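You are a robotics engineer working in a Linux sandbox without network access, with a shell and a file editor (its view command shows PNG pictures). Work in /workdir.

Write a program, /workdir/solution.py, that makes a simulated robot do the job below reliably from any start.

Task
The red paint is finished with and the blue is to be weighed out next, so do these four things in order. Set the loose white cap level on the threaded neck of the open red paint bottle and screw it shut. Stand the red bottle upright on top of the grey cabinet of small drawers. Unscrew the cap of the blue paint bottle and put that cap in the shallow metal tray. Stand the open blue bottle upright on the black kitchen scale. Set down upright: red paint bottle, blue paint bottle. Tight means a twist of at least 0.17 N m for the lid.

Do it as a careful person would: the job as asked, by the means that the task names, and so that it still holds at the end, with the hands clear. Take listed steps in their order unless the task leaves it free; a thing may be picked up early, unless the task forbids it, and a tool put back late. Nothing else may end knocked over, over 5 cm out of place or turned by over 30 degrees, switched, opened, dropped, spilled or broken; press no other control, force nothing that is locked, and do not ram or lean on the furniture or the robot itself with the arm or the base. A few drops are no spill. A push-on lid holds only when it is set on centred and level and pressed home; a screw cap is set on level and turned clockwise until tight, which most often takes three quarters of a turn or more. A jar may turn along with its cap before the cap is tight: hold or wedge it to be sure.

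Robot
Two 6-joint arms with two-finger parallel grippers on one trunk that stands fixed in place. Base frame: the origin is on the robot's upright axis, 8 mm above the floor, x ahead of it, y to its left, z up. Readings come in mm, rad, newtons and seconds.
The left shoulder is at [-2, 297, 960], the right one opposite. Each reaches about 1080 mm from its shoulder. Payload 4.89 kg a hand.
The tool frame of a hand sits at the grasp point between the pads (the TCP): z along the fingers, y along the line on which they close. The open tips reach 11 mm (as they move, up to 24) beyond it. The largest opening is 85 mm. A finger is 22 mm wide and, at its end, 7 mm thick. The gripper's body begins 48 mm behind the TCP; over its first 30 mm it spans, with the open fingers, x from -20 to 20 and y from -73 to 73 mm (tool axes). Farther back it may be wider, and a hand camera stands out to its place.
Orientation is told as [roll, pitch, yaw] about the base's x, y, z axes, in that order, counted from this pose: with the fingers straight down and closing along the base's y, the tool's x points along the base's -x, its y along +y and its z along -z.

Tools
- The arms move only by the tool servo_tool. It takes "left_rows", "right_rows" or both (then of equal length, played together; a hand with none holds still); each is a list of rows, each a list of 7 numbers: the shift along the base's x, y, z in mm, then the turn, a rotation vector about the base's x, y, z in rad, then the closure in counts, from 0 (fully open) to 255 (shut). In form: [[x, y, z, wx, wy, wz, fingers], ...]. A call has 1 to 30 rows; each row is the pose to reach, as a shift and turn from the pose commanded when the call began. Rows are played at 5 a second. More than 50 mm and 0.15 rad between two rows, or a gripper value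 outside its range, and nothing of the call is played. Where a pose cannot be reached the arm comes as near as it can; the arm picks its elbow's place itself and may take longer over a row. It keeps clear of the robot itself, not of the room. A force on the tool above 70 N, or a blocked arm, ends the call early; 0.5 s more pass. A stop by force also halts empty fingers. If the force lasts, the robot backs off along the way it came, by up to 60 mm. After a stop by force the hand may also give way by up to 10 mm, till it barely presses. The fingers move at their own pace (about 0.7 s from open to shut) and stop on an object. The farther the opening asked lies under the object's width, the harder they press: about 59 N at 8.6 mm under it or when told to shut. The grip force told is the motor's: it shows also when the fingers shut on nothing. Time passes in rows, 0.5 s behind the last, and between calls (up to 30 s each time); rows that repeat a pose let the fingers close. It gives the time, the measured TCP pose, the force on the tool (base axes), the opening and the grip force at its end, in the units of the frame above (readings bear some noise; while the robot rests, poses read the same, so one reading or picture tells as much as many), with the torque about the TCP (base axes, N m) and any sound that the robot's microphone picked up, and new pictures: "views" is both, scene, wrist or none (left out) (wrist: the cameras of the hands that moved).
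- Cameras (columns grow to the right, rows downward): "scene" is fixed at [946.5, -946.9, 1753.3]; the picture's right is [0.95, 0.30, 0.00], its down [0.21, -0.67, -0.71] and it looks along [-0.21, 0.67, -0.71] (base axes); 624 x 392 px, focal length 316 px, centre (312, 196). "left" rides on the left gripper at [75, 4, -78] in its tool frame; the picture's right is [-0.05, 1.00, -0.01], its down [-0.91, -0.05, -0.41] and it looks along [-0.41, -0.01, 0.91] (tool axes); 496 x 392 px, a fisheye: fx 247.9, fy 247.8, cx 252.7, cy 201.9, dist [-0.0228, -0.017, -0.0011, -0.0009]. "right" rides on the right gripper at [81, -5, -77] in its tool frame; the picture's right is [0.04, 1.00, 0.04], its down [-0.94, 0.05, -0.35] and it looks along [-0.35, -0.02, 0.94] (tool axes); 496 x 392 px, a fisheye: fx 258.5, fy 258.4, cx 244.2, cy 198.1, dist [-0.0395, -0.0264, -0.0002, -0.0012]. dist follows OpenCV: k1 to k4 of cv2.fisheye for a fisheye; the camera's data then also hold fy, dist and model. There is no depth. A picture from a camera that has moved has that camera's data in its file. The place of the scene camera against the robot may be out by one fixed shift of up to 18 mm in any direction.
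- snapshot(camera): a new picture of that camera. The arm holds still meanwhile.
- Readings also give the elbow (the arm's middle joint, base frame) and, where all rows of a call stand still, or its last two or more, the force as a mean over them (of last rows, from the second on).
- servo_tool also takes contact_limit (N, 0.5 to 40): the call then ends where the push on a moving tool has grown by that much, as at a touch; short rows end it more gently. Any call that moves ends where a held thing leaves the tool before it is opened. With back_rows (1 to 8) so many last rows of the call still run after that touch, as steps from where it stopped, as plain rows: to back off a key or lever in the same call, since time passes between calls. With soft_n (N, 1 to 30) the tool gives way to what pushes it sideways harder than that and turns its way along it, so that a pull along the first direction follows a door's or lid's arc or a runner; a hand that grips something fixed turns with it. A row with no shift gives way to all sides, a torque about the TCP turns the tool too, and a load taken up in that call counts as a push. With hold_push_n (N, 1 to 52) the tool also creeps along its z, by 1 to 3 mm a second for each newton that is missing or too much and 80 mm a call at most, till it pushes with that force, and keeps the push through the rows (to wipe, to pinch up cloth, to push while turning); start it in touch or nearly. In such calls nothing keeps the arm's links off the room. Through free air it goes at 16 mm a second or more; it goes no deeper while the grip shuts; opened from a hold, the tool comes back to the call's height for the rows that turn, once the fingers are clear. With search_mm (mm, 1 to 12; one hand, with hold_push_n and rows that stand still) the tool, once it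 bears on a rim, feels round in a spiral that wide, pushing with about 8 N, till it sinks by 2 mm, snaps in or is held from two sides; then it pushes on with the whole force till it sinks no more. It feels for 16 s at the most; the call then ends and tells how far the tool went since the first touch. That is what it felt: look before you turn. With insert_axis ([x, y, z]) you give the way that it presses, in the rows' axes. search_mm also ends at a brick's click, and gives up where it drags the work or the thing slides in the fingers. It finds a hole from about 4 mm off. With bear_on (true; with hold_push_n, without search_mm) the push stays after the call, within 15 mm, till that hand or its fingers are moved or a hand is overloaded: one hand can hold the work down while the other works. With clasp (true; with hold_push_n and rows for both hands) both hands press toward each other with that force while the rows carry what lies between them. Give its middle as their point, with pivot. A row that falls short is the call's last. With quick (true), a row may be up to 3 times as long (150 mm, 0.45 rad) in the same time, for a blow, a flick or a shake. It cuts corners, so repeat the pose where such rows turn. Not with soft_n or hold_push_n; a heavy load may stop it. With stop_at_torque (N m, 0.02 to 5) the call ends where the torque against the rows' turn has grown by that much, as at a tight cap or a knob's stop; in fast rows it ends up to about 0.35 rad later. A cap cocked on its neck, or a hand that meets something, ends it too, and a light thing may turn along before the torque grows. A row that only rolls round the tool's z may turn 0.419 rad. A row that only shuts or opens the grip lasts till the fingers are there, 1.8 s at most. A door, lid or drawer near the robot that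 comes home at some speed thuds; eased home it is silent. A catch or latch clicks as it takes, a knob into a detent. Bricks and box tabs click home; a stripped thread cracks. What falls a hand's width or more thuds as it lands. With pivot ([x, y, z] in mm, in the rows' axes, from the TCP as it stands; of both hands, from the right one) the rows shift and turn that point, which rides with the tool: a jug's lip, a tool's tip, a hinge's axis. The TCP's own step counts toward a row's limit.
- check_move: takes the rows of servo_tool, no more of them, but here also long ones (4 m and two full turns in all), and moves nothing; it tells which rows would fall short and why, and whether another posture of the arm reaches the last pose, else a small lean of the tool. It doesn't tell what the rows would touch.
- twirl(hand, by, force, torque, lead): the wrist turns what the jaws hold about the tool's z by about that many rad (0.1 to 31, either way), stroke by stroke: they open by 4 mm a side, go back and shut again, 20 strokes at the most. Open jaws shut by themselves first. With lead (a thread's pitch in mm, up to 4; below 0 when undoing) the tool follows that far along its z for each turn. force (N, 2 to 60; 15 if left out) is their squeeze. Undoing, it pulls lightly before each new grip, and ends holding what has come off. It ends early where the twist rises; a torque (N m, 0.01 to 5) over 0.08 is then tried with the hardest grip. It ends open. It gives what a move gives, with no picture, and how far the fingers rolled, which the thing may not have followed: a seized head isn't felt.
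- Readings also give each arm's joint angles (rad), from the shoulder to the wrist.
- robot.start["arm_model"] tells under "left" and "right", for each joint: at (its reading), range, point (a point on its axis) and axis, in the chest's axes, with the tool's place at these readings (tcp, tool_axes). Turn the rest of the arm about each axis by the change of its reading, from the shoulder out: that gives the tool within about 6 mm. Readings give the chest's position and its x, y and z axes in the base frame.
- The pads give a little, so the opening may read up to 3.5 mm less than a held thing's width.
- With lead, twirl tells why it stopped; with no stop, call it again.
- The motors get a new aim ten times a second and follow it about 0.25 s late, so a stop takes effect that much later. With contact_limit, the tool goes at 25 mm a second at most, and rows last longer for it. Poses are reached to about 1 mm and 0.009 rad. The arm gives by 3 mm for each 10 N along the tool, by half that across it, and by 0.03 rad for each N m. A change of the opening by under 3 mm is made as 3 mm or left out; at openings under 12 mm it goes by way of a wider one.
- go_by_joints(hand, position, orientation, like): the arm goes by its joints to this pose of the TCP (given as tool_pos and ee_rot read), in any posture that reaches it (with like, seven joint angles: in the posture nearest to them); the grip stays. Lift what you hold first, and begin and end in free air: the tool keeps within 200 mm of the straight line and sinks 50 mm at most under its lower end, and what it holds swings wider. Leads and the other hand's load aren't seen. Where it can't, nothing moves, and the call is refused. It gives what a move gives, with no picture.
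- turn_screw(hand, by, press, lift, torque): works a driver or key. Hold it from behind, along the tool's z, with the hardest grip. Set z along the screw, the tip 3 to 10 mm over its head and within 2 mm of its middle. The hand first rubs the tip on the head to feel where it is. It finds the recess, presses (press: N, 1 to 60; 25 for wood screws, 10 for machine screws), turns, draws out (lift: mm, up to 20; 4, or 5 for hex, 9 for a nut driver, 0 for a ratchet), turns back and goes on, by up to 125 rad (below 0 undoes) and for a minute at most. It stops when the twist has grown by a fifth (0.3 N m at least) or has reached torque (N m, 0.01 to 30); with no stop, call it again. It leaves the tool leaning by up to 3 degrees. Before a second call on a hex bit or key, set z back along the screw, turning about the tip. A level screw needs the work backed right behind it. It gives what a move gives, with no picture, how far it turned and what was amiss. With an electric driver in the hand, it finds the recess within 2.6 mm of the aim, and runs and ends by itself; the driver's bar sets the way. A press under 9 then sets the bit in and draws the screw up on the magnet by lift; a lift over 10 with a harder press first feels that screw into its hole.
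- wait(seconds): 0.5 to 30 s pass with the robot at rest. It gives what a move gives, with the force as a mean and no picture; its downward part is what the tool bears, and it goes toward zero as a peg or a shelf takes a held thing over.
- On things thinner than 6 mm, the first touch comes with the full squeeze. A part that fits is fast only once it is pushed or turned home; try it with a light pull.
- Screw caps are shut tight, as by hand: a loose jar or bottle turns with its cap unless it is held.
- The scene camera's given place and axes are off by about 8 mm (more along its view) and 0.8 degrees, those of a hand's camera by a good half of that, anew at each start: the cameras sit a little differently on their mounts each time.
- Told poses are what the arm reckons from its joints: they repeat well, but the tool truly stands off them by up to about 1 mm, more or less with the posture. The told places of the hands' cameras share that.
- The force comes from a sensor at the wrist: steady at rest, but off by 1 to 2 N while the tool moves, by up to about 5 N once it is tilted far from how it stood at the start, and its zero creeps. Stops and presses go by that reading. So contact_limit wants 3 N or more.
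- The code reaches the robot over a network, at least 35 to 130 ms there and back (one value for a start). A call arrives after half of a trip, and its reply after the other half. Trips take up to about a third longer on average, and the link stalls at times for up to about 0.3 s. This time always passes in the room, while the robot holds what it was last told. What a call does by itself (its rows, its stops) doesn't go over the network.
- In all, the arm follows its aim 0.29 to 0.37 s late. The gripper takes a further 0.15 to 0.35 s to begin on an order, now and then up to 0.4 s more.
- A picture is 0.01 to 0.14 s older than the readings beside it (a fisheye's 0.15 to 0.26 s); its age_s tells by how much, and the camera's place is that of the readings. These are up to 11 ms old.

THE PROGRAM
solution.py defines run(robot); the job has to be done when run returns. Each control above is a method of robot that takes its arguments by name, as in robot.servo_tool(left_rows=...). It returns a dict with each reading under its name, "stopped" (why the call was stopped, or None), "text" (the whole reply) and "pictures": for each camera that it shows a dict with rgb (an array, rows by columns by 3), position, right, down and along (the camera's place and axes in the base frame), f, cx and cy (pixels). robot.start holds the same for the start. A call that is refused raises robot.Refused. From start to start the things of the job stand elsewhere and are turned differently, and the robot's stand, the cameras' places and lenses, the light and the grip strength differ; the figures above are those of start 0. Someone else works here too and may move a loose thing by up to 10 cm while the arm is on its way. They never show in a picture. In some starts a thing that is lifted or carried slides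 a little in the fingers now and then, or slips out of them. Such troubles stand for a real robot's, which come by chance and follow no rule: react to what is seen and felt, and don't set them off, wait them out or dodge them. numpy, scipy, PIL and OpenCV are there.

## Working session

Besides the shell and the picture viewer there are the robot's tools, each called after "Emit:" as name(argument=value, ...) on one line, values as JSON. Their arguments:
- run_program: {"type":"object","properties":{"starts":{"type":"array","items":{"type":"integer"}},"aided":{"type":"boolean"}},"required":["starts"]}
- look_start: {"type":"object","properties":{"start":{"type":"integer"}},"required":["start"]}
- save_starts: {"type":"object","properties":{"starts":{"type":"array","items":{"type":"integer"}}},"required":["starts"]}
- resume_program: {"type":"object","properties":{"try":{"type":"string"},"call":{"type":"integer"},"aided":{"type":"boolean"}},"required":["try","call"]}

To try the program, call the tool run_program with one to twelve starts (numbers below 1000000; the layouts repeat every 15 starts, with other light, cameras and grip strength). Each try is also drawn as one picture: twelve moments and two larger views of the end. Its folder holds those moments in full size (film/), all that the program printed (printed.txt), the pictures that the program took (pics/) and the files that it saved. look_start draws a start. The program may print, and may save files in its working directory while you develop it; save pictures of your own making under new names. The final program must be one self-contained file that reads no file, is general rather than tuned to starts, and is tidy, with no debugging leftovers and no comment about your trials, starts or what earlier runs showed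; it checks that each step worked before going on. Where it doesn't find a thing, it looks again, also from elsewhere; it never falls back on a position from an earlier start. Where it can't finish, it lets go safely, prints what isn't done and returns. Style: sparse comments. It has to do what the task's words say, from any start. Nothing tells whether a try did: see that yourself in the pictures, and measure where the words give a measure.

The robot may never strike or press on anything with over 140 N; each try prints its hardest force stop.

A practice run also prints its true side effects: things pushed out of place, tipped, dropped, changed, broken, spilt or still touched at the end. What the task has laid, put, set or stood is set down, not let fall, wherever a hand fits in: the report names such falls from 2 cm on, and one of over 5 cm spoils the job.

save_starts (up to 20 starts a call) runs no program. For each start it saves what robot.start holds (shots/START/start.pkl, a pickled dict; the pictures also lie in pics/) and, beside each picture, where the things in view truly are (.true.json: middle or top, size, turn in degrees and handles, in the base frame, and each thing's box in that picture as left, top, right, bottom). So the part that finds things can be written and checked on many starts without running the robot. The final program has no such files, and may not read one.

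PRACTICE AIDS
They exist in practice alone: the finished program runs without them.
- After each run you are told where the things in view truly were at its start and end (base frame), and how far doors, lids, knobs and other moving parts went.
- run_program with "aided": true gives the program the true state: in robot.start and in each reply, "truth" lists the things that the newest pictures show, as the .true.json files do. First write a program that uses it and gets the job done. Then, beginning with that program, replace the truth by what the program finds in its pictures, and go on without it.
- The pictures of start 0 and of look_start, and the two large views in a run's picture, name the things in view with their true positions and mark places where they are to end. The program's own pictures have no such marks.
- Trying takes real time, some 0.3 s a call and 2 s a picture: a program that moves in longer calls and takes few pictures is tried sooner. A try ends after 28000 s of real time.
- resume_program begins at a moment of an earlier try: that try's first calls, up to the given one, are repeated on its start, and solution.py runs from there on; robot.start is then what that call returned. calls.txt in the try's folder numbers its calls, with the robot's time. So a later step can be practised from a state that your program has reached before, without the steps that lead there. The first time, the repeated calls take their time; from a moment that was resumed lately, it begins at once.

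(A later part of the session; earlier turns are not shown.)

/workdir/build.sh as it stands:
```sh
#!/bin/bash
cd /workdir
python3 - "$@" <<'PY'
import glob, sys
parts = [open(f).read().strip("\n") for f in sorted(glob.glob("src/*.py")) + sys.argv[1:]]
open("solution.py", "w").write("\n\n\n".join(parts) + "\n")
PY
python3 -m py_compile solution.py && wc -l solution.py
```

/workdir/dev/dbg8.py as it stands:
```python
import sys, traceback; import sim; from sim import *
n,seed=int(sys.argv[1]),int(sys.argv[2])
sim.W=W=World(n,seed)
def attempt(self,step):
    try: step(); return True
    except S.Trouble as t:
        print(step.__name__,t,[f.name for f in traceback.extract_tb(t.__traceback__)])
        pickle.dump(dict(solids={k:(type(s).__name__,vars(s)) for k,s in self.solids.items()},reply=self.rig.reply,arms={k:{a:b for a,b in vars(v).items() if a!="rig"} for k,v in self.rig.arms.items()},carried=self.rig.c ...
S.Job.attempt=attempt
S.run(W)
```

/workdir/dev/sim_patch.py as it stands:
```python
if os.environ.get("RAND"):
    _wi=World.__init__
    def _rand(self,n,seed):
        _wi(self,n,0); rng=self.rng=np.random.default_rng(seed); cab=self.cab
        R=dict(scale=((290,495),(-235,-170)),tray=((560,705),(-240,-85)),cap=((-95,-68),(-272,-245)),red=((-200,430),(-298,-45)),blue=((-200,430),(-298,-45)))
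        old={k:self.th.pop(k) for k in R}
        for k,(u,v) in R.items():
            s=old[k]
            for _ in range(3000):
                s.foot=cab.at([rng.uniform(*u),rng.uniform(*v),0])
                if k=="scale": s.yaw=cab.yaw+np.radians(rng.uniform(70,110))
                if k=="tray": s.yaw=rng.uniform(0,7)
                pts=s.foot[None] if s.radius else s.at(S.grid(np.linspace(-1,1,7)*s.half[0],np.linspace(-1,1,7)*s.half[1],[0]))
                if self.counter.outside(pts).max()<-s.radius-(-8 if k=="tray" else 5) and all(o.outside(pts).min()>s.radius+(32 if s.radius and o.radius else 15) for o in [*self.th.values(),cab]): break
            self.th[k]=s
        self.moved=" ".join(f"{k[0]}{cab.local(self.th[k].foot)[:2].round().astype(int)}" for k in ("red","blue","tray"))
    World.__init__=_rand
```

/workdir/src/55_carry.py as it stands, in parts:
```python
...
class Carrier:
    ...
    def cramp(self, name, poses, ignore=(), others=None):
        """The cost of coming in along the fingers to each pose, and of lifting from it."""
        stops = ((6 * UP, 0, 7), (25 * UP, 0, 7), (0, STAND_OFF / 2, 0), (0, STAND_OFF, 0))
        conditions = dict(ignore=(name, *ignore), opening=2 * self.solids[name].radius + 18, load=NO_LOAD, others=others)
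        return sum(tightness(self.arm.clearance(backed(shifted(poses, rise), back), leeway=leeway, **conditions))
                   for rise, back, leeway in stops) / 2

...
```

```bash
cd /workdir && cat src/50_bench.py src/40_find.py
```

```text
class Bench:
    """What is known of the workplace, and the looking that finds it out."""
    HUES = {"red": 0, "blue": -132}

    def __init__(self, rig):
        self.rig, self.solids, self.arm = rig, rig.solids, rig.arms["right"]
        self.mount = np.zeros(6)
        self.fallen = set()
        self.far_views = self.views()

    def views(self):
        pictures = self.rig.reply["pictures"].items()
        return [View(picture, self.rig.bodies(), self.mount if name == "right" else np.zeros(6)) for name, picture in pictures]

    def shoot(self):
        self.arm.play([self.arm.pose], views="wrist")
        view = self.views()[0]
        if "counter" in self.solids:
            view.balance(self.feet(15, clear_of=("scale", "tray")))
        return view

    def feet(self, step, middle=None, reach=150, clear_of=()):
        """A lattice over all that a thing may stand on."""
        counter = self.solids["counter"]
        feet = counter.at(grid(*[np.arange(8 - half, half - 8, step) for half in COUNTER], [counter.height]))
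        if middle is not None:
            feet = feet[norm((feet - middle)[:, :2]) < reach]
        for name in self.solids.keys() & set(clear_of):
            feet = feet[self.solids[name].outside(feet) > 8]
        for name in self.solids.keys() & {"scale", "cabinet"}:
            feet[self.solids[name].outside(feet) < 0, 2] += self.solids[name].height
        return feet

    def bottles(self):
        return {name: solid for name, solid in self.solids.items() if isinstance(solid, Round) and name not in ("cap", self.rig.carried)}

    def free_spots(self, name, room=45):
        """Free places on the counter, those nearest to the named thing first."""
        feet = self.feet(25)
        feet = feet[self.solids["counter"].outside(feet) < -60]
        for other, solid in self.solids.items():
            if other not in (name, "counter"):
                feet = feet[solid.outside(feet) > room]
        return feet[np.argsort(norm(feet - self.solids[name].foot))]

    def touch(self, points, doubt, ignore=()):
        """Feel for the surface at one of these points with shut fingers; returns its height."""
        arm = self.arm
        poses = np.vstack([poses_at(point + (FINGERTIP + doubt) * UP, grid(HEADINGS, [0], [0])) for point in points])
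        arm.grip(0)
        arm.travel(poses, tightness(arm.clearance(poses, ignore=("counter", *ignore))) + 0.3 * arm.effort(poses))
        if not arm.feel(-2 * doubt * UP):
            raise Trouble("nothing was felt under the fingers")
        height = arm.position[2] - FINGERTIP
        arm.line(shifted(arm.pose, 15 * UP))
        return height

    def look_at(self, point, distance, heading=None, slant=0.0, ignore=()):
        """Take a picture from the best place with a clear sight of the point."""
        arm = self.arm
        poses = poses_at(point, grid(HEADINGS, [-0.3, 0, 0.25, 0.5, 0.75], [0]))
        poses = np.vstack([shifted(poses, -tool_axes(poses) @ (arm.camera + distance * sight)) for sight in (arm.gaze, UP)])
        sights = poses[:, :3] + tool_axes(poses) @ arm.camera - point
        lines = point + np.linspace(0.1, 1, 12)[:, None, None] * sights
        gaps = [solid.distance(lines) for name, solid in self.solids.items() if name not in ignore and solid.height > 30]
        gaps += [norm(lines - centre) - radius for centre, radius in zip(*self.rig.partner(arm).body())]
        costs = tightness(arm.clearance(poses), 40) + np.clip(1 - np.min(gaps, (0, 1)) / 18, 0, 3) * 2
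        costs += 2 * np.abs(np.arccos(np.clip(sights[:, 2] / distance, -1, 1)) - slant) + 0.1 * arm.effort(poses)
        if heading is not None:
            costs += 0.7 * np.abs(wrap(poses[:, 3] - heading))
        arm.travel(poses, costs)
        return self.shoot()

    def furnish(self, views, place, margin):
        cabinet = Solid(place[:3], CABINET_HEIGHT, np.add(CABINET, 5), place[3], margin=margin)
        top = find_counter(views, cabinet)
        counter = Solid(top[:3] - COUNTER_HEIGHT * UP, COUNTER_HEIGHT, COUNTER, top[3], margin=0)
        wall = Solid(counter.at([0, COUNTER[1] + 500, 0]), 3000, (3000, 500), counter.yaw, margin=margin + 15)
        self.solids.update(cabinet=cabinet, counter=counter, wall=wall)

    @staticmethod
    def cabinet_in(views, places, look_again):
        """The cabinet's place; adds views from other sides while it is in doubt."""
        for turn, enough in ((0, 0.18), (-0.5, 0.14), (0.5, 0.11)):
            if turn:
                views.append(look_again(turn))
            place, score = find_cabinet(views, places)
            if score > enough:
                return place
        raise Trouble("the cabinet is not to be seen")

    def find_furniture(self):
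        """A first idea of the cabinet, the counter and the wall, from afar."""
        def look_again(heading):
            self.arm.travel(np.r_[self.arm.pose[:3], heading, 0.4, 0])
            return self.shoot()

        places = grid(np.arange(250, 1100, 24), np.arange(-900, 900, 24), [COUNTER_HEIGHT], np.arange(-np.pi, np.pi, 0.11))
        ahead = (places[:, :2] * level(places[:, 3] + np.pi / 2)[:, :2]).sum(-1)
        places = places[(ahead > 400) & (norm(places[:, :2]) < 1100)]
        self.furnish(self.far_views, self.cabinet_in(self.far_views, places, look_again), 45)

    def overview(self, turn=0.0, close=False):
        counter = self.solids["counter"]
        stops, distance = (np.linspace(-400, 400, 6), 300) if close else ((-310, 10, 330), 450)
        return [self.look_at(counter.at([u, -105, counter.height]), distance, counter.yaw + np.pi / 2 + turn) for u in stops]

    def explore(self):
        """Measure the furniture from close by, find the things on it, and calibrate the hand's camera."""
        def look_again(turn):
            return self.look_at(cabinet.at([0, -CABINET[1], 60]), 480, cabinet.yaw + np.pi / 2 + turn, 0.5, ("cabinet",))

        views, cabinet = self.overview(), self.solids["cabinet"]
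        nearest = sorted(views, key=lambda view: norm(view.position - cabinet.foot))[:2]
        feet = cabinet.at(grid(np.arange(-200, 201, 20), np.arange(-60, 61, 20), [0]))
        place = self.cabinet_in(nearest, np.c_[feet, np.full(len(feet), cabinet.yaw)], look_again)
        self.furnish(views, place, 10)
        self.take_stock(views, "cap")
        place[2] = self.calibrate()
        self.furnish(views, climb(cabinet_score(nearest, 25, 1.2), place, (3, 3, 0, 0.01))[0], 10)
        self.take_stock(views)
        for name in ("scale", "tray", "red", "blue"):
            if name not in self.solids:
                self.locate(name, 380)

    def calibrate(self):
        """Correct the camera's mount from sightings of the loose cap and a touch beside it; returns the counter's height."""
        facing = self.solids["counter"].yaw + np.pi / 2
        self.locate("cap")
        spots = self.free_spots("cap")
        height = self.touch(spots[self.solids["cap"].outside(spots) > 35][:5], 35)
        for name in self.solids.keys() - {"shelf", "mast", "counter"}:
            self.solids[name].foot[2] += height - self.top
        self.solids["counter"].foot[2] = height - COUNTER_HEIGHT
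        for _ in range(3):
            sightings = []
            for turn, slant, distance in ((-1.4, 0, 280), (0, 0.7, 250), (1.4, 0, 280), (0.3, 0.3, 220)):
                view = self.locate("cap", distance, facing + turn, slant)
                sightings.append((view, view.project(self.solids["cap"].foot + 14 * UP)))
            foot = self.solids["cap"].foot

            def misses(unknowns):
                self.mount[:] = unknowns[3:]
                pixels = [view.project(foot + unknowns[:3] + 14 * UP) - pixel for view, pixel in sightings]
                return np.r_[np.ravel(pixels) / 0.35, unknowns[2] / 0.7, self.mount[:3] / 2.5, self.mount[3:] / 0.005]

            fit = least_squares(misses, np.zeros(9), x_scale=[1] * 6 + [0.002] * 3)
            if norm(misses(fit.x)) < 7:
                foot[:2] += fit.x[:2]
                return height
            self.mount[:] = 0
        raise Trouble("the sightings of the cap do not agree")

    def take_stock(self, views, *extra):
        for name in ("scale", "tray", "bottles", *extra):
            self.spot(name, views)

    def spot(self, name, views, middle=None):
        """Look for a thing in these views, near the middle if there is one; True if it is there."""
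        if name == "scale":
            found = find_scale(views, self.feet(10, middle, clear_of=("cabinet",)) * [1, 1, 0] + self.top * UP)
        elif name == "tray":
            found = find_tray(views, self.feet(8, middle, clear_of=("cabinet", "scale")))
        elif name == "cap":
            found = self.cap_in(views, self.feet(4, middle, clear_of=("cabinet", "tray", *self.bottles())))
        else:
            return name in self.enter(self.bottles_in(views, self.feet(4, middle, clear_of=("tray",))), name)
        if found:
            self.solids[name] = found
        return bool(found)

    @property
    def top(self):
        return self.solids["counter"].foot[2] + COUNTER_HEIGHT

    def cap_in(self, views, feet):
        cabinet, bottles = self.solids["cabinet"], self.bottles().values()
        if "cap" not in self.fallen:
            bottles = [replace(bottle, radius=22, height=bottle.height + 4) for bottle in bottles]
            return find_cap(views, feet[feet[:, 2] < self.top + 1], [cabinet, *bottles])
        scale = self.solids["scale"]
        display = replace(scale, foot=scale.at(DISPLAY_AT), half=np.add(DISPLAY, 9))
        feet = feet[(display.outside(feet) > 0) & (self.solids["counter"].outside(feet) < -20)]
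        return find_fallen_cap(views, feet, [cabinet, *bottles], self.solids["cap"])

    def bottles_in(self, views, feet):
        tall = [self.solids["cabinet"]]
        found = find_bottles(views, feet, tall)
        for name in self.fallen & self.bottles().keys():
            lying = find_lying_bottle(views, feet, tall, self.solids[name])
            rivals = [other for other in found if lying.outside(other.foot) < 70 and (other.quality < 0.8 or other.unlike(lying) < 1)]
            if lying.quality > max([0.76] + [rival.quality for rival in rivals]):
                found = [lying] + [other for other in found if other not in rivals]
        return found

    def enter(self, found, sought):
        """Match bottles to those already known; returns the names of those seen."""
        pairs = []
        for (name, old), new in product(self.bottles().items(), found):
            apart = norm(new.foot - old.foot)
            pairs.append((new.unlike(old) * min(1, 0.3 + apart / 50) + apart / 400, name, new))
        pairs += [(0.9 + abs(new.hue - hue) / 50, name, new) for (name, hue), new in product(self.HUES.items(), found)
                  if name not in self.solids and new.capped == (name == "blue")]
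        names = {}
        for cost, name, new in sorted(pairs, key=lambda pair: pair[0]):
            if cost < 1.35 and new not in names and name not in names.values():
                names[new] = name
        for new in found:
            name = names.get(new, f"bottle {len(self.solids)}")
            if sought in (name, "bottles") or new.quality > 0.85:
                self.solids[name] = new
        return names.values()

    def locate(self, name, *how):
        view = self.search(name, *how)
        if not view:
            raise Trouble(f"{name}: not to be found")
        return view

    def search(self, name, distance=260, heading=None, slant=0.2):
        """Look for a thing afresh from close by, then wider; returns the view that shows it, or None."""
        misses = 0
        for _ in range(8):
            known = self.solids.get(name)
            if known and misses % 3 < 2:
                point, views = known.foot + known.height / 2 * UP, []
                for turn in range(3 if name in self.fallen else 1):
                    heading = self.arm.pose[3] + 1.4 if turn or misses else heading
                    views.append(self.look_at(point, distance + 120 * (misses % 3), heading, slant + 0.25 * turn, (name,)))
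                if not self.spot(name, views, known.foot):
                    misses += 1
                elif norm(self.solids[name].foot - known.foot) < 30:
                    return views[-1]
            else:
                if misses > 3:
                    self.fallen.add(name)
                self.take_stock(self.overview((0.7, -0.7, 0)[misses // 3 % 3], close=3 <= misses < 6), *{name} & {"cap"})
                misses += 3 - misses % 3
        return None
COUNTER, COUNTER_HEIGHT = (498, 210), 800
CABINET, CABINET_HEIGHT = (197, 80), 300
SCALE, SCALE_HEIGHT = (85, 110), 18
DISPLAY, DISPLAY_AT, PAN_AT = (31, 13), (0, -85, 0), (0, 18, SCALE_HEIGHT)
TRAY, TRAY_HEIGHT = (58, 41), 22


def placed(points, places):
    """A model's points, stood at each [x, y, z, yaw]."""
    turns = Rotation.from_rotvec(places[:, 3:4] * UP).inv().as_matrix()
    return (places[:, None, :3] + points.reshape(-1, 3) @ turns).reshape(len(places), *points.shape)


def dashed(lines, step):
    dashes = []
    for a, b in np.array(lines, float):
        count = int(np.ceil(norm(b - a) / step))
        dashes += [(p, p + (b - a) / norm(b - a)) for p in a + (np.arange(count)[:, None] + 0.5) / count * (b - a)]
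    return np.array(dashes)


def seen_mean(values):
    """The mean over the views that see something; 0 where none does."""
    values = np.array(values)
    return np.nansum(values, 0) / np.maximum(np.isfinite(values).sum(0), 1)


def evenly(matches):
    """A mean over lines and their dashes that is high only if every line shows."""
    return np.sqrt(np.maximum(matches.mean(-1), 0)).mean(-1) ** 2


def scored(score, places):
    return np.concatenate([score(part) for part in np.array_split(places, len(places) // 2000 + 1)])


def climb(score, place, steps, rounds=4):
    """The best place near this one and its score, by ever finer lattices."""
    offsets = grid(*[np.arange(-2, 3) * step if step else [0] for step in steps])
    for _ in range(rounds):
        scores = score(place + offsets)
        place, offsets = place + offsets[scores.argmax()], offsets / 2
    return place, scores.max()


def peaks(places, scores, count, apart):
    best = []
    while len(places) and len(best) < count:
        best.append(places[scores.argmax()])
        rest = norm(places[:, :2] - best[-1][:2]) >= apart
        places, scores = places[rest], scores[rest]
    return best


def cabinet_score(views, step, blur):
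    (w, d), h = CABINET, CABINET_HEIGHT
    lines = [[(u, -d, 0), (u, -d, h)] for u in np.linspace(-w, w, 5)]
    lines += [[(-w, -d, z), (w, -d, z)] for z in np.linspace(0, h, 5)] + [[(-w, d, h), (w, d, h)]]
    for u in (-w, w):
        lines += [[(u, -d, z), (u, d, z)] for z in (0, h)] + [[(u, d, 0), (u, d, h)]]
    model = dashed(lines, step)
    faces = np.array([(0, -1, 0), (0, 0, 1), (-1, 0, 0), (1, 0, 0)])
    levels = np.array([d, h, w, w])
    on_face = np.abs(model[:, 0] @ faces.T - levels) < 0.1

    def score(places):
        dashes, total = placed(model, places), 0
        normals = placed(faces, places) - places[:, None, :3]
        for view in views:
            facing = np.einsum("cfi,ci->cf", normals, view.position - places[:, :3]) > levels + 40
            total += (np.nan_to_num(view.edge_match(dashes, blur)) * (facing @ on_face.T)).mean(-1)
        return total / len(views)
    return score


def find_cabinet(views, places):
    """The best of these places for the cabinet, refined, and its score."""
    rough, fine = cabinet_score(views, 100, 3), cabinet_score(views, 25, 1.2)
    guesses = [climb(rough, place, (8, 8, 0, 0.04), 2)[0] for place in peaks(places, scored(rough, places), 15, 40)]
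    return max((climb(fine, place, (5, 5, 5, 0.015), 3) for place in guesses), key=lambda fit: fit[1])


def outline_score(views, lines, blur):
    model = np.array([dashed([line], norm(np.subtract(*line)) / 7.5) for line in lines])

    def score(places):
        dashes = placed(model, places)
        return evenly(seen_mean([view.edge_match(dashes, blur) for view in views]))
    return score


def find_counter(views, cabinet):
    """The middle of the counter's top; the cabinet stands at its back."""
    w, d = COUNTER
    lines = [[(u, -d, 0), (u, 0, 0)] for u in (-w, w)]
    lines += [[(0, v, 0), (u, v, 0)] for u in (-w, w) for v in (-d, 21 - d)]
    middles = grid(np.arange(-320, 321, 5), np.arange(-140, -104, 5), [0])
    yaws = cabinet.yaw + np.linspace(-0.045, 0.045, 7)
    places = np.vstack([np.c_[replace(cabinet, yaw=yaw).at(middles), np.full(len(middles), yaw)] for yaw in yaws])
    guess = places[scored(outline_score(views, lines, 2), places).argmax()]
    return climb(outline_score(views, lines, 1), guess, (3, 3, 0, 0.005), 2)[0]


def rectangle(half, height):
    """The straight parts of an outline with rounded corners."""
    w, d = half
    return ([[(u, 8 - d, height), (u, d - 8, height)] for u in (-w, w)]
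            + [[(8 - w, v, height), (w - 8, v, height)] for v in (-d, d)])


def find_rectangle(views, feet, half, height):
    """The best place for a flat thing, and its score."""
    lines = rectangle(half, height)
    yaws = np.arange(0, np.pi, 0.2)
    places = np.c_[np.repeat(feet, len(yaws), 0), np.tile(yaws, len(feet))]
    rough, fine = outline_score(views, lines, 3), outline_score(views, lines, 1.2)
    guesses = peaks(places, scored(rough, places), 6, 15)
    return max((climb(fine, place, (4, 4, 0, 0.06), 3) for place in guesses), key=lambda fit: fit[1])


def find_scale(views, feet):
    """The scale, turned so that its display is at -y, or None."""
    place, score = find_rectangle(views, feet, SCALE, SCALE_HEIGHT)
    outline = outline_score(views, rectangle(DISPLAY, SCALE_HEIGHT), 1.0)
    scales = [Solid(place[:3], SCALE_HEIGHT, SCALE, place[3] + turn) for turn in (0, np.pi)]
    displays = [climb(outline, np.r_[scale.at(DISPLAY_AT), scale.yaw], (2, 2, 0, 0), 2)[1] for scale in scales]
    return scales[np.argmax(displays)] if score > 0.3 and max(displays) > 0.4 else None


def find_tray(views, feet):
    place, score = find_rectangle(views, feet, TRAY, TRAY_HEIGHT)
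    return Solid(place[:3], TRAY_HEIGHT, TRAY, place[3], margin=3, hollow=True) if score > 0.25 else None


def track(view, solid):
    """Follow a flat thing whose outline now shows clearly better elsewhere; returns how far it has been moved."""
    score = outline_score([view], rectangle(solid.half, solid.height), 1.2)
    _, here = climb(score, np.r_[solid.foot, solid.yaw], (2.5, 2.5, 0, 0.02), 3)
    reach, foot = np.arange(-108, 109, 6), solid.foot
    place, best = find_rectangle([view], solid.at(grid(reach, reach, [0])), solid.half, solid.height)
    if best > here + 0.08:
        solid.foot, solid.yaw = place[:3], solid.yaw + wrap(2 * (place[3] - solid.yaw)) / 2
    return solid.foot - foot


def tray_floor(tray, step, border):
    return tray.at(grid(*[np.arange(border - half, half - border + 1, step) for half in TRAY], [3]))


def find_scraps(views, tray):
    """The middles of the pale lumps that lie in the tray."""
    spots, contrasts = tray_floor(tray, 2, 14) + 5 * UP, []
    for view in views:
        inner, outer = (view.read(view.shade, spots + 3 * UP + radius * level(HEADINGS)[:, None]).mean(-1) for radius in (4, 13))
        contrasts.append(np.percentile(inner - outer, 20, axis=0))
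    scores = seen_mean(contrasts)
    clear = scores > max(0.05, 0.25 * scores.max())
    spots, scores = spots[clear], scores[clear]
    return np.reshape([np.average(spots, 0, scores * (norm(spots - peak) < 9)) for peak in peaks(spots, scores, 6, 15)], (-1, 3))
```

```bash
cd /workdir && cat src/30_view.py src/45_round.py
```

```text
class View:
    """One picture with its camera. The mount is a correction to the camera's told place."""

    def __init__(self, picture, bodies, mount):
        self.rgb = np.asarray(picture["rgb"], np.float32)
        self.shade = np.log(self.rgb + 15)
        self.told = np.array([picture[key] for key in ("position", "right", "down", "along")], float)
        self.focal = np.array([picture["f"], picture.get("fy", picture["f"])])
        self.centre = np.array([picture["cx"], picture["cy"]])
        self.lens = np.r_[picture["dist"][::-1], 1] if picture.get("model") == "fisheye" else None
        self.mount = mount
        self.depth = self.free_depth(bodies)
        self.edge_maps = {}
        self.chroma = None

    @property
    def position(self):
        return self.told[0] + self.mount[:3] @ self.told[1:]

    @property
    def axes(self):
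        return Rotation.from_rotvec(self.mount[3:]).as_matrix() @ self.told[1:]

    def project(self, points):
        v = (points - self.position) @ self.axes.T
        if self.lens is None:
            return self.centre + self.focal * v[..., :2] / np.maximum(v[..., 2:], 1e-3)
        r = np.hypot(v[..., :1], v[..., 1:2]) + 1e-9
        angle = np.arctan2(r, v[..., 2:])
        return self.centre + self.focal * v[..., :2] / r * angle * np.polyval(self.lens, np.minimum(angle, 1.3) ** 2)

    def rays(self, pixels):
        m = (pixels - self.centre) / self.focal
        r = norm(m)[..., None] + 1e-9
        angle = np.arctan(r)
        for _ in range(0 if self.lens is None else 8):
            angle = r / np.polyval(self.lens, np.minimum(angle, 1.3) ** 2)
        return np.concatenate([m / r * np.sin(angle), np.cos(angle)], -1) @ self.axes

    def free_depth(self, bodies):
        """How far each pixel sees before the robot, or the rim of the lens, is in the way."""
        rows, columns = self.rgb.shape[:2]
        pixels = np.stack(np.meshgrid(np.arange(0, columns, 4), np.arange(0, rows, 4)), -1) + 1.5
        rays, depth = self.rays(pixels), np.full(pixels.shape[:2], 1e4, np.float32)
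        for centre, radius in zip(*bodies):
            offset = centre - self.position
            if norm(offset) > radius + 25:
                ahead = rays @ offset
                hit = (ahead > 0) & (offset @ offset - ahead ** 2 < (radius + 2) ** 2)
                depth[hit] = np.minimum(depth[hit], ahead[hit])
        if self.lens is not None:
            depth[norm(pixels - self.centre) > 0.485 * columns] = 0
        return cv2.resize(depth, (columns, rows), interpolation=cv2.INTER_NEAREST)

    def read(self, image, points):
        """The image's values at these points; NaN where they are out of sight."""
        pixels = self.project(points).reshape(-1, 2).astype(np.float32)
        count = len(pixels)
        pixels = np.resize(pixels, (-(-count // 1000), 1000, 2))
        values = cv2.remap(image, pixels, None, cv2.INTER_LINEAR, borderMode=cv2.BORDER_REPLICATE)
        values = values.reshape(-1, *image.shape[2:])[:count].reshape(points.shape[:-1] + image.shape[2:])
        depth = cv2.remap(self.depth, pixels, None, cv2.INTER_NEAREST).ravel()[:count]
        values[depth.reshape(points.shape[:-1]) < norm(points - self.position)] = np.nan
        return values

    def balance(self, points):
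        """Work out each pixel's saturation and hue, taking these points for grey."""
        grey = self.read(self.rgb, points)
        grey = grey[np.isfinite(grey[:, 0])]
        rgb = cv2.GaussianBlur(self.rgb, None, 0.6) / (np.median(grey, 0) + 1 if len(grey) > 10 else [145, 130, 120])
        self.chroma = np.float32(rgb @ level(np.arange(3) * 2 * np.pi / 3)[:, :2] / (rgb.max(-1, keepdims=True) + 0.05))

    def edges(self, blur):
        """Edge strength and doubled direction, so that the two sides of a line add up."""
        if blur not in self.edge_maps:
            shade = cv2.GaussianBlur(self.shade, None, 0.8)
            slope = cv2.Sobel(shade, -1, 1, 0) + 1j * cv2.Sobel(shade, -1, 0, 1)
            size = (np.abs(slope) ** 2).mean(-1)
            doubled = (slope ** 2).mean(-1) / (np.sqrt(size + 0.01) * (np.sqrt(size) + 0.4))
            self.edge_maps[blur] = cv2.GaussianBlur(np.float32(np.dstack([doubled.real, doubled.imag])), None, blur)
        return self.edge_maps[blur]

    def edge_match(self, dashes, blur):
        """How well the picture's edges run along these short lines, from -1 to 1."""
        ends = self.project(dashes)
        way = (ends[..., 1, :] - ends[..., 0, :]) @ [1, 1j] + 1e-9
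        edge = self.read(self.edges(blur), dashes[..., 0, :]) @ [1, 1j]
        return -np.real(edge * np.conj(way) / way)
# Bodies of revolution: (from height, radius, to height, radius, shade); a shade of 0 is background.
BOTTLE = [(0, 16.5, 10, 17.3, 1), (10, 17.3, 30, 17.3, 0), (30, 17.3, 54, 17.3, 0), (54, 17.3, 71, 17.3, 1),
          (71, 17.3, 82, 8.7, 1), (82, 8.7, 98, 8.7, 1)]
CAPPED_BOTTLE = BOTTLE[:-1] + [(83, 12, 102, 12, 0)]
CAP = [(0, 12, 16, 12, 1), (16, 12, 16, 12, 2)]
CAP_HEIGHT, PAINT_HEIGHT = 16, 62


@dataclass(eq=False)
class Round(Solid):
    """A bottle or a cap; up is where its own top points."""
    up: np.ndarray = field(default_factory=UP.copy)
    quality: float = 0.0
    colour: complex = 0
    capped: bool = False

    @classmethod
    def posed(cls, shape, base, up, **traits):
        length, radius = shape[-1][2], np.ceil(max(part[1] for part in shape))
        middle = base + length / 2 * up
        if up[2]:
            return cls(middle - length / 2 * UP, length, radius=radius, up=up, **traits)
        return cls(middle - radius * UP, 2 * radius, (max(length / 2 - radius, 2), 0), bearing(up), radius, up=up, **traits)

    @property
    def hue(self):
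        return np.degrees(np.angle(self.colour))

    def unlike(self, other):
        """The difference of hue; sightings of one bottle stay below 1."""
        return abs(np.degrees(np.angle(self.colour / other.colour))) / 14


def circle(axis):
    return level(np.arange(32) * np.pi / 16)[:, :2] @ np.linalg.svd(axis[None])[2][1:]


def rings(shape, foot, axis):
    ring = circle(axis)
    return np.array([np.vstack([foot + low * axis + a * ring, foot + high * axis + b * ring]) for low, a, high, b, _ in shape])


def likeness(view, image, shape, foot, axis, border):
    """A function that tells how much of the image round this place a body at a nearby place explains."""
    outline = view.project(rings(shape, foot, axis)).reshape(-1, 2)
    pad = max(4, border * view.focal[0] / norm(foot + shape[-1][2] / 2 * axis - view.position))
    low = np.maximum(outline.min(0) - pad, 0).astype(int)
    high = np.minimum(outline.max(0) + pad, image.shape[1::-1]).astype(int)
    if (high - low).min() < 6:
        return lambda *place: 0.0
    window = np.s_[low[1]:high[1], low[0]:high[0]]
    near = np.zeros(image[window].shape[:2], np.uint8)
    hull = cv2.convexHull(np.int32(outline - low))
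    cv2.polylines(cv2.fillConvexPoly(near, hull, 1), [hull], True, 1, int(2 * pad))
    used = (near > 0) & (view.depth[window] > norm(foot - view.position))
    if used.sum() < max(30, 0.3 * near.sum()):
        return lambda *place: 0.0
    y, x = np.divide(np.nonzero(used), np.array(used.shape)[:, None])
    ground = np.linalg.qr(np.stack([np.ones_like(x), x, y], -1))[0]
    values = cv2.GaussianBlur(image[window], None, 0.7)[used].reshape(len(x), -1)
    values = values - ground @ (ground.T @ values)
    zoom = int(np.clip(400 / (high - low).max(), 2, 6))

    def explained(foot, axis):
        canvas = np.zeros(np.multiply(used.shape, zoom), np.uint8)
        corners = np.int32(((view.project(rings(shape, foot, axis)) - low + 0.5) * zoom - 0.5) * 16)
        eye = (view.position - foot) @ axis
        for i in np.argsort([-abs(eye - (part[0] + part[2]) / 2) for part in shape]):
            cv2.fillConvexPoly(canvas, cv2.convexHull(corners[i]), shape[i][4], shift=4)
        layers = [cv2.resize(np.float32(canvas == shade + 1), used.shape[::-1], interpolation=cv2.INTER_AREA)
                  for shade in range(max(part[4] for part in shape))]
        layers = np.stack([cv2.GaussianBlur(layer, None, 1.0)[used] for layer in layers], -1)
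        layers = layers - ground @ (ground.T @ layers)
        return ((layers @ np.linalg.lstsq(layers, values, rcond=None)[0]) ** 2).sum() / ((values ** 2).sum() + 1e-9)
    return explained


def fit_round(view, image, shape, place, spreads, border=8):
    """Fit the parameters of place(), which gives a body's foot and axis, to the image."""
    def misfit(parameters):
        return -judge(*place(parameters))

    spreads = np.array(spreads, float)
    judge = likeness(view, image, shape, *place(0 * spreads), border + spreads[0])
    best = min(grid(*[np.linspace(-1, 1, 5 if len(spreads) < 3 else 3)] * len(spreads)) * spreads, key=misfit)
    for scale in (0.4, 0.1):
        judge = likeness(view, image, shape, *place(best), border)
        simplex = best + np.vstack([0 * spreads, np.diag(spreads * scale)])
        fit = minimize(misfit, best, method="Nelder-Mead",
                       options=dict(initial_simplex=simplex, xatol=0.05, fatol=1e-3, maxfev=60 * len(spreads)))
        best = fit.x
    return (*place(best), -fit.fun)


def shows(view, points, solids):
    """True if the view sees all the points, past the robot and the solids."""
    points = np.atleast_2d(points)
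    way = view.position - points
    sight = points + np.arange(10, 420, 10)[:, None, None] * way / np.maximum(norm(way), 420)[:, None]
    return np.isfinite(view.read(view.shade, points)).all() and all(solid.distance(sight).min() > 0 for solid in solids)


def paint_map(view, colour):
    """Where the picture has this colour, with the glints filled in."""
    own = view.chroma @ [1, 1j] / colour
    paint = np.float32(np.clip(own.real - 1.5 * np.abs(own.imag), 0.25, 0.8))
    return cv2.morphologyEx(paint, cv2.MORPH_CLOSE, cv2.getStructuringElement(cv2.MORPH_ELLIPSE, (5, 5)))


def stood(foot):
    return lambda shift: (foot + [*shift, 0], UP)


def laid(place, height):
    """Places for a lying body whose axis passes [x, y, z] at this height above its base, and points along the yaw."""
    def near(shift):
        up = level(place[3] + shift[2] / 25)
        return place[:3] + [*shift[:2], 0] - height * up, up
    return near


def nearest_clear(views, points, solids):
    clear = [view for view in views if shows(view, points, solids)]
    return sorted(clear, key=lambda view: norm(view.position - points.mean(0)))


def fit_bottle(views, colour, capped, place, spreads):
    """Fit a bottle in each view; it loses in quality as far as the views disagree."""
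    shape = CAPPED_BOTTLE if capped else BOTTLE
    bases, ups, qualities = map(np.array, zip(*(fit_round(view, paint_map(view, colour), shape, place, spreads) for view in views)))
    quality = qualities.mean() - max(0, norm(np.ptp(bases, axis=0)) - 12) / 60
    return Round.posed(shape, bases.mean(0), unit(ups.sum(0)), quality=quality, colour=colour, capped=capped)


def find_bottles(views, feet, solids):
    """The paint bottles that stand on these feet, the clearest first."""
    core = grid([-5, 5], [-5, 5], [-7, 0, 7])
    ring = 32 * level(np.arange(8) * np.pi / 4)

    def colour(view, points):
        return view.read(view.chroma, points[..., None, :] + core).mean(-2) @ [1, 1j]

    def contrast(view, points):
        inner = colour(view, points)
        outer = seen_mean(view.read(view.chroma, points + ring[:, None])) @ [1, 1j]
        return np.abs(inner) - np.maximum(0, np.real(outer * np.exp(-1j * np.angle(inner))))

    def paint(views, point):
        return max((np.nan_to_num(colour(view, point)) for view in views), key=abs, default=0)

    fits, points = [], feet + PAINT_HEIGHT * UP
    for point in peaks(points, seen_mean([contrast(view, points) for view in views]), 10, 30):
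        clear = nearest_clear(views, point + core, solids)[:2]
        for capped in (False, True) if abs(paint(clear, point)) > 0.14 else ():
            bottle = fit_bottle(clear, paint(clear, point), capped, stood(point - PAINT_HEIGHT * UP), (10, 10))
            bottle.colour = max(bottle.colour, paint(clear, bottle.foot + PAINT_HEIGHT * UP), key=abs)
            fits.append((bottle, clear[0].position))
    bottles = []
    for bottle, eye in sorted(fits, key=lambda fit: -fit[0].quality):
        sight = bottle.foot + PAINT_HEIGHT * UP - eye
        if bottle.quality > 0.72 and all(norm(np.cross(other.foot - bottle.foot, sight)) > 20 * norm(sight) for other in bottles):
            bottles.append(bottle)
    return bottles


def find_lying_bottle(views, feet, solids, known):
    """The best fit of a known bottle on its side; its quality tells whether to believe it."""
    maps = [paint_map(view, known.colour) for view in views]
    painted = [grid([-6, 0, 8], [-8, 8], [0]), grid([-60], [-8, 8], [0])]
    bare = [grid([-45, -33, -21], [-6, 6], [10]), grid([-60, 0, 25], [-26, 26], [0])]

    def paint(points):
        return seen_mean([view.read(image, points) for view, image in zip(views, maps)])

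    def score(places):
        return sum(sign * paint(placed(part, places)).mean(-1) for sign, parts in ((1, painted), (-1, bare)) for part in parts)

    points = feet + 17.5 * UP
    points = points[np.argsort(-paint(points))[:400]]
    places = np.c_[np.repeat(points, len(HEADINGS), 0), np.tile(HEADINGS, len(points))]
    fits = [replace(known, quality=0)]
    for place in peaks(places, scored(score, places), 3, 25):
        clear = nearest_clear(views, place[None, :3], solids)[:2]
        if clear:
            fits.append(fit_bottle(clear, known.colour, known.capped, laid(place, 64), (5, 5, 5)))
    return max(fits, key=lambda fit: fit.quality)


def round_spots(views, feet, radius, height, blur):
    """The feet above which a small ring shows best."""
    rim = radius * level(HEADINGS[::2]) + height * UP
    model = np.stack([rim, rim + level(HEADINGS[::2] + np.pi / 2)], 1)

    def score(feet):
        return seen_mean([view.edge_match(feet[:, None, None] + model, blur).mean(-1) for view in views])

    return peaks(feet, scored(score, feet), 10, 18)


def ring_shade(view, middle, axis, radius):
    return view.read(view.shade, middle + radius * circle(axis)).mean(-1)


def find_cap(views, feet, solids):
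    """The loose cap, standing on its mouth, or None."""
    caps = []
    for spot in round_spots(views, feet, 12, CAP_HEIGHT, 1.2):
        for view in nearest_clear(views, spot + CAP_HEIGHT * UP + 12 * circle(UP), solids)[:1]:
            foot, _, quality = fit_round(view, view.shade, CAP, stood(spot), (8, 8), 5)
            inner, outer = (ring_shade(view, foot + CAP_HEIGHT * UP, UP, radius) for radius in (7, 16))
            contrast = np.median(np.nan_to_num(inner - outer))
            quality -= 0.27 * min(contrast, 1)
            if contrast > 0 and quality > 0.6:
                caps.append(Round.posed(CAP, foot, UP, margin=3, quality=quality))
    return max(caps, key=lambda cap: cap.quality, default=None)


def cap_outline(view, middles, axes):
    """The five stretches of edge that caps with these middles and axes show to the view."""
    sight = unit(view.position - middles)[:, None, None]
    axes = axes[:, None, None] * np.copysign(1, (sight * axes[:, None, None]).sum(-1, keepdims=True))
    side = unit(np.cross(axes, sight) + 1e-6)
    front, k = np.cross(side, axes), np.linspace(-1, 1, 7)[:, None]
    angles = np.array([k, k + np.pi, k, 0 * k + np.pi / 2, 0 * k - np.pi / 2])
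    heights = np.array([0 * k + 8, 0 * k + 8, 0 * k - 8, 5 * k, 5 * k])
    outward = np.cos(angles) * front + np.sin(angles) * side
    points = middles[:, None, None] + heights * axes + 12 * outward
    return np.stack([points, points + np.cross(np.where(np.abs(heights) < 8, sight, axes), outward)], -2)


def cap_score(views, lying, blur):
    def score(places):
        axes = level(places[:, 3]) if lying else np.tile(UP, (len(places), 1))
        return evenly(seen_mean([view.edge_match(cap_outline(view, places[:, :3], axes), blur) for view in views]))
    return score


def toward_top(view, middle, axis):
    """The evidence that the axis points to a cap's top. Its mouth shows as a bright rim round a darker inside."""
    facing = axis @ unit(view.position - middle)
    rim, inside = (ring_shade(view, middle + np.copysign(8, facing) * axis, axis, radius) for radius in (10.6, 7.5))
    return np.nan_to_num(facing * (0.1 - np.mean(rim - inside))) * (abs(facing) > 0.35)


def find_fallen_cap(views, feet, solids, known):
    """The loose cap, whichever way it lies, or None. On the dark, glinting scale it has to show more clearly."""
    caps, nearest = [], min(norm(feet - view.position).min() for view in views)
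    for spot in round_spots(views, feet, 11, 13, np.clip(600 / nearest, 1.3, 4)):
        clear = nearest_clear(views, spot + 12 * UP + 7 * circle(UP), solids)[:3]
        for lying, yaw in [(False, 0), *product([True], HEADINGS[:12:3])] if clear else []:
            place, _ = climb(cap_score(clear, lying, 1.5), np.r_[spot + (12 if lying else 8) * UP, yaw], (3, 3, 0, 0), 1)
            place, quality = climb(cap_score(clear, lying, 0.7), place, (1.5, 1.5, 0, 0.15 * lying))
            middle, axis = place[:3], level(place[3]) if lying else UP
            body, ground = (seen_mean([ring_shade(view, middle, view.position - middle, radius) for view in clear]) for radius in (9, 17))
            quality += min(0, np.median(body - ground) / 2) - 0.27 * (spot[2] > feet[:, 2].min() + 5)
            if quality > 0.23:
                up = axis * np.copysign(1, sum(toward_top(view, middle, axis) for view in clear) + 0.25 * lying * axis @ known.up)
                caps.append(Round.posed(CAP, middle - 8 * up, up, margin=3, quality=quality))
    return max(caps, key=lambda cap: cap.quality - min(0.06, norm(cap.foot - known.foot) / 2000), default=None)
```

```bash
cd /workdir && sed -i 's/stops = ((6 \* UP, 0, 7), (25 \* UP, 0, 7),/stops = ((6 * UP, 0, 9), (25 * UP, 0, 9),/' src/55_carry.py && ./build.sh && cd dev && export OMP_NUM_THREADS=1 && (timeout 250 env RAND=1 python3 dbg8.py 0 16 2>&1 | tail -3 | cut -c1-200 & timeout 250 env RAND=1 python3 dbg8.py 4 4021 2>&1 | tail -3 | cut -c1-200; wait) ; timeout 320 python3 sim.py all 0 2>&1 | tail -16 | cut -c1-160
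```

```text
1705 solution.py
Done.
Done.
14 of 14 clean
```

```bash
cd /workdir && ./build.sh && python3 -m pyflakes solution.py 2>&1 | head; grep -n "truth\|open(\|pickle\|imwrite" solution.py; cp solution.py /workdir/solution_v1.py
```

```text
1705 solution.py
python3.13: No module named pyflakes
```

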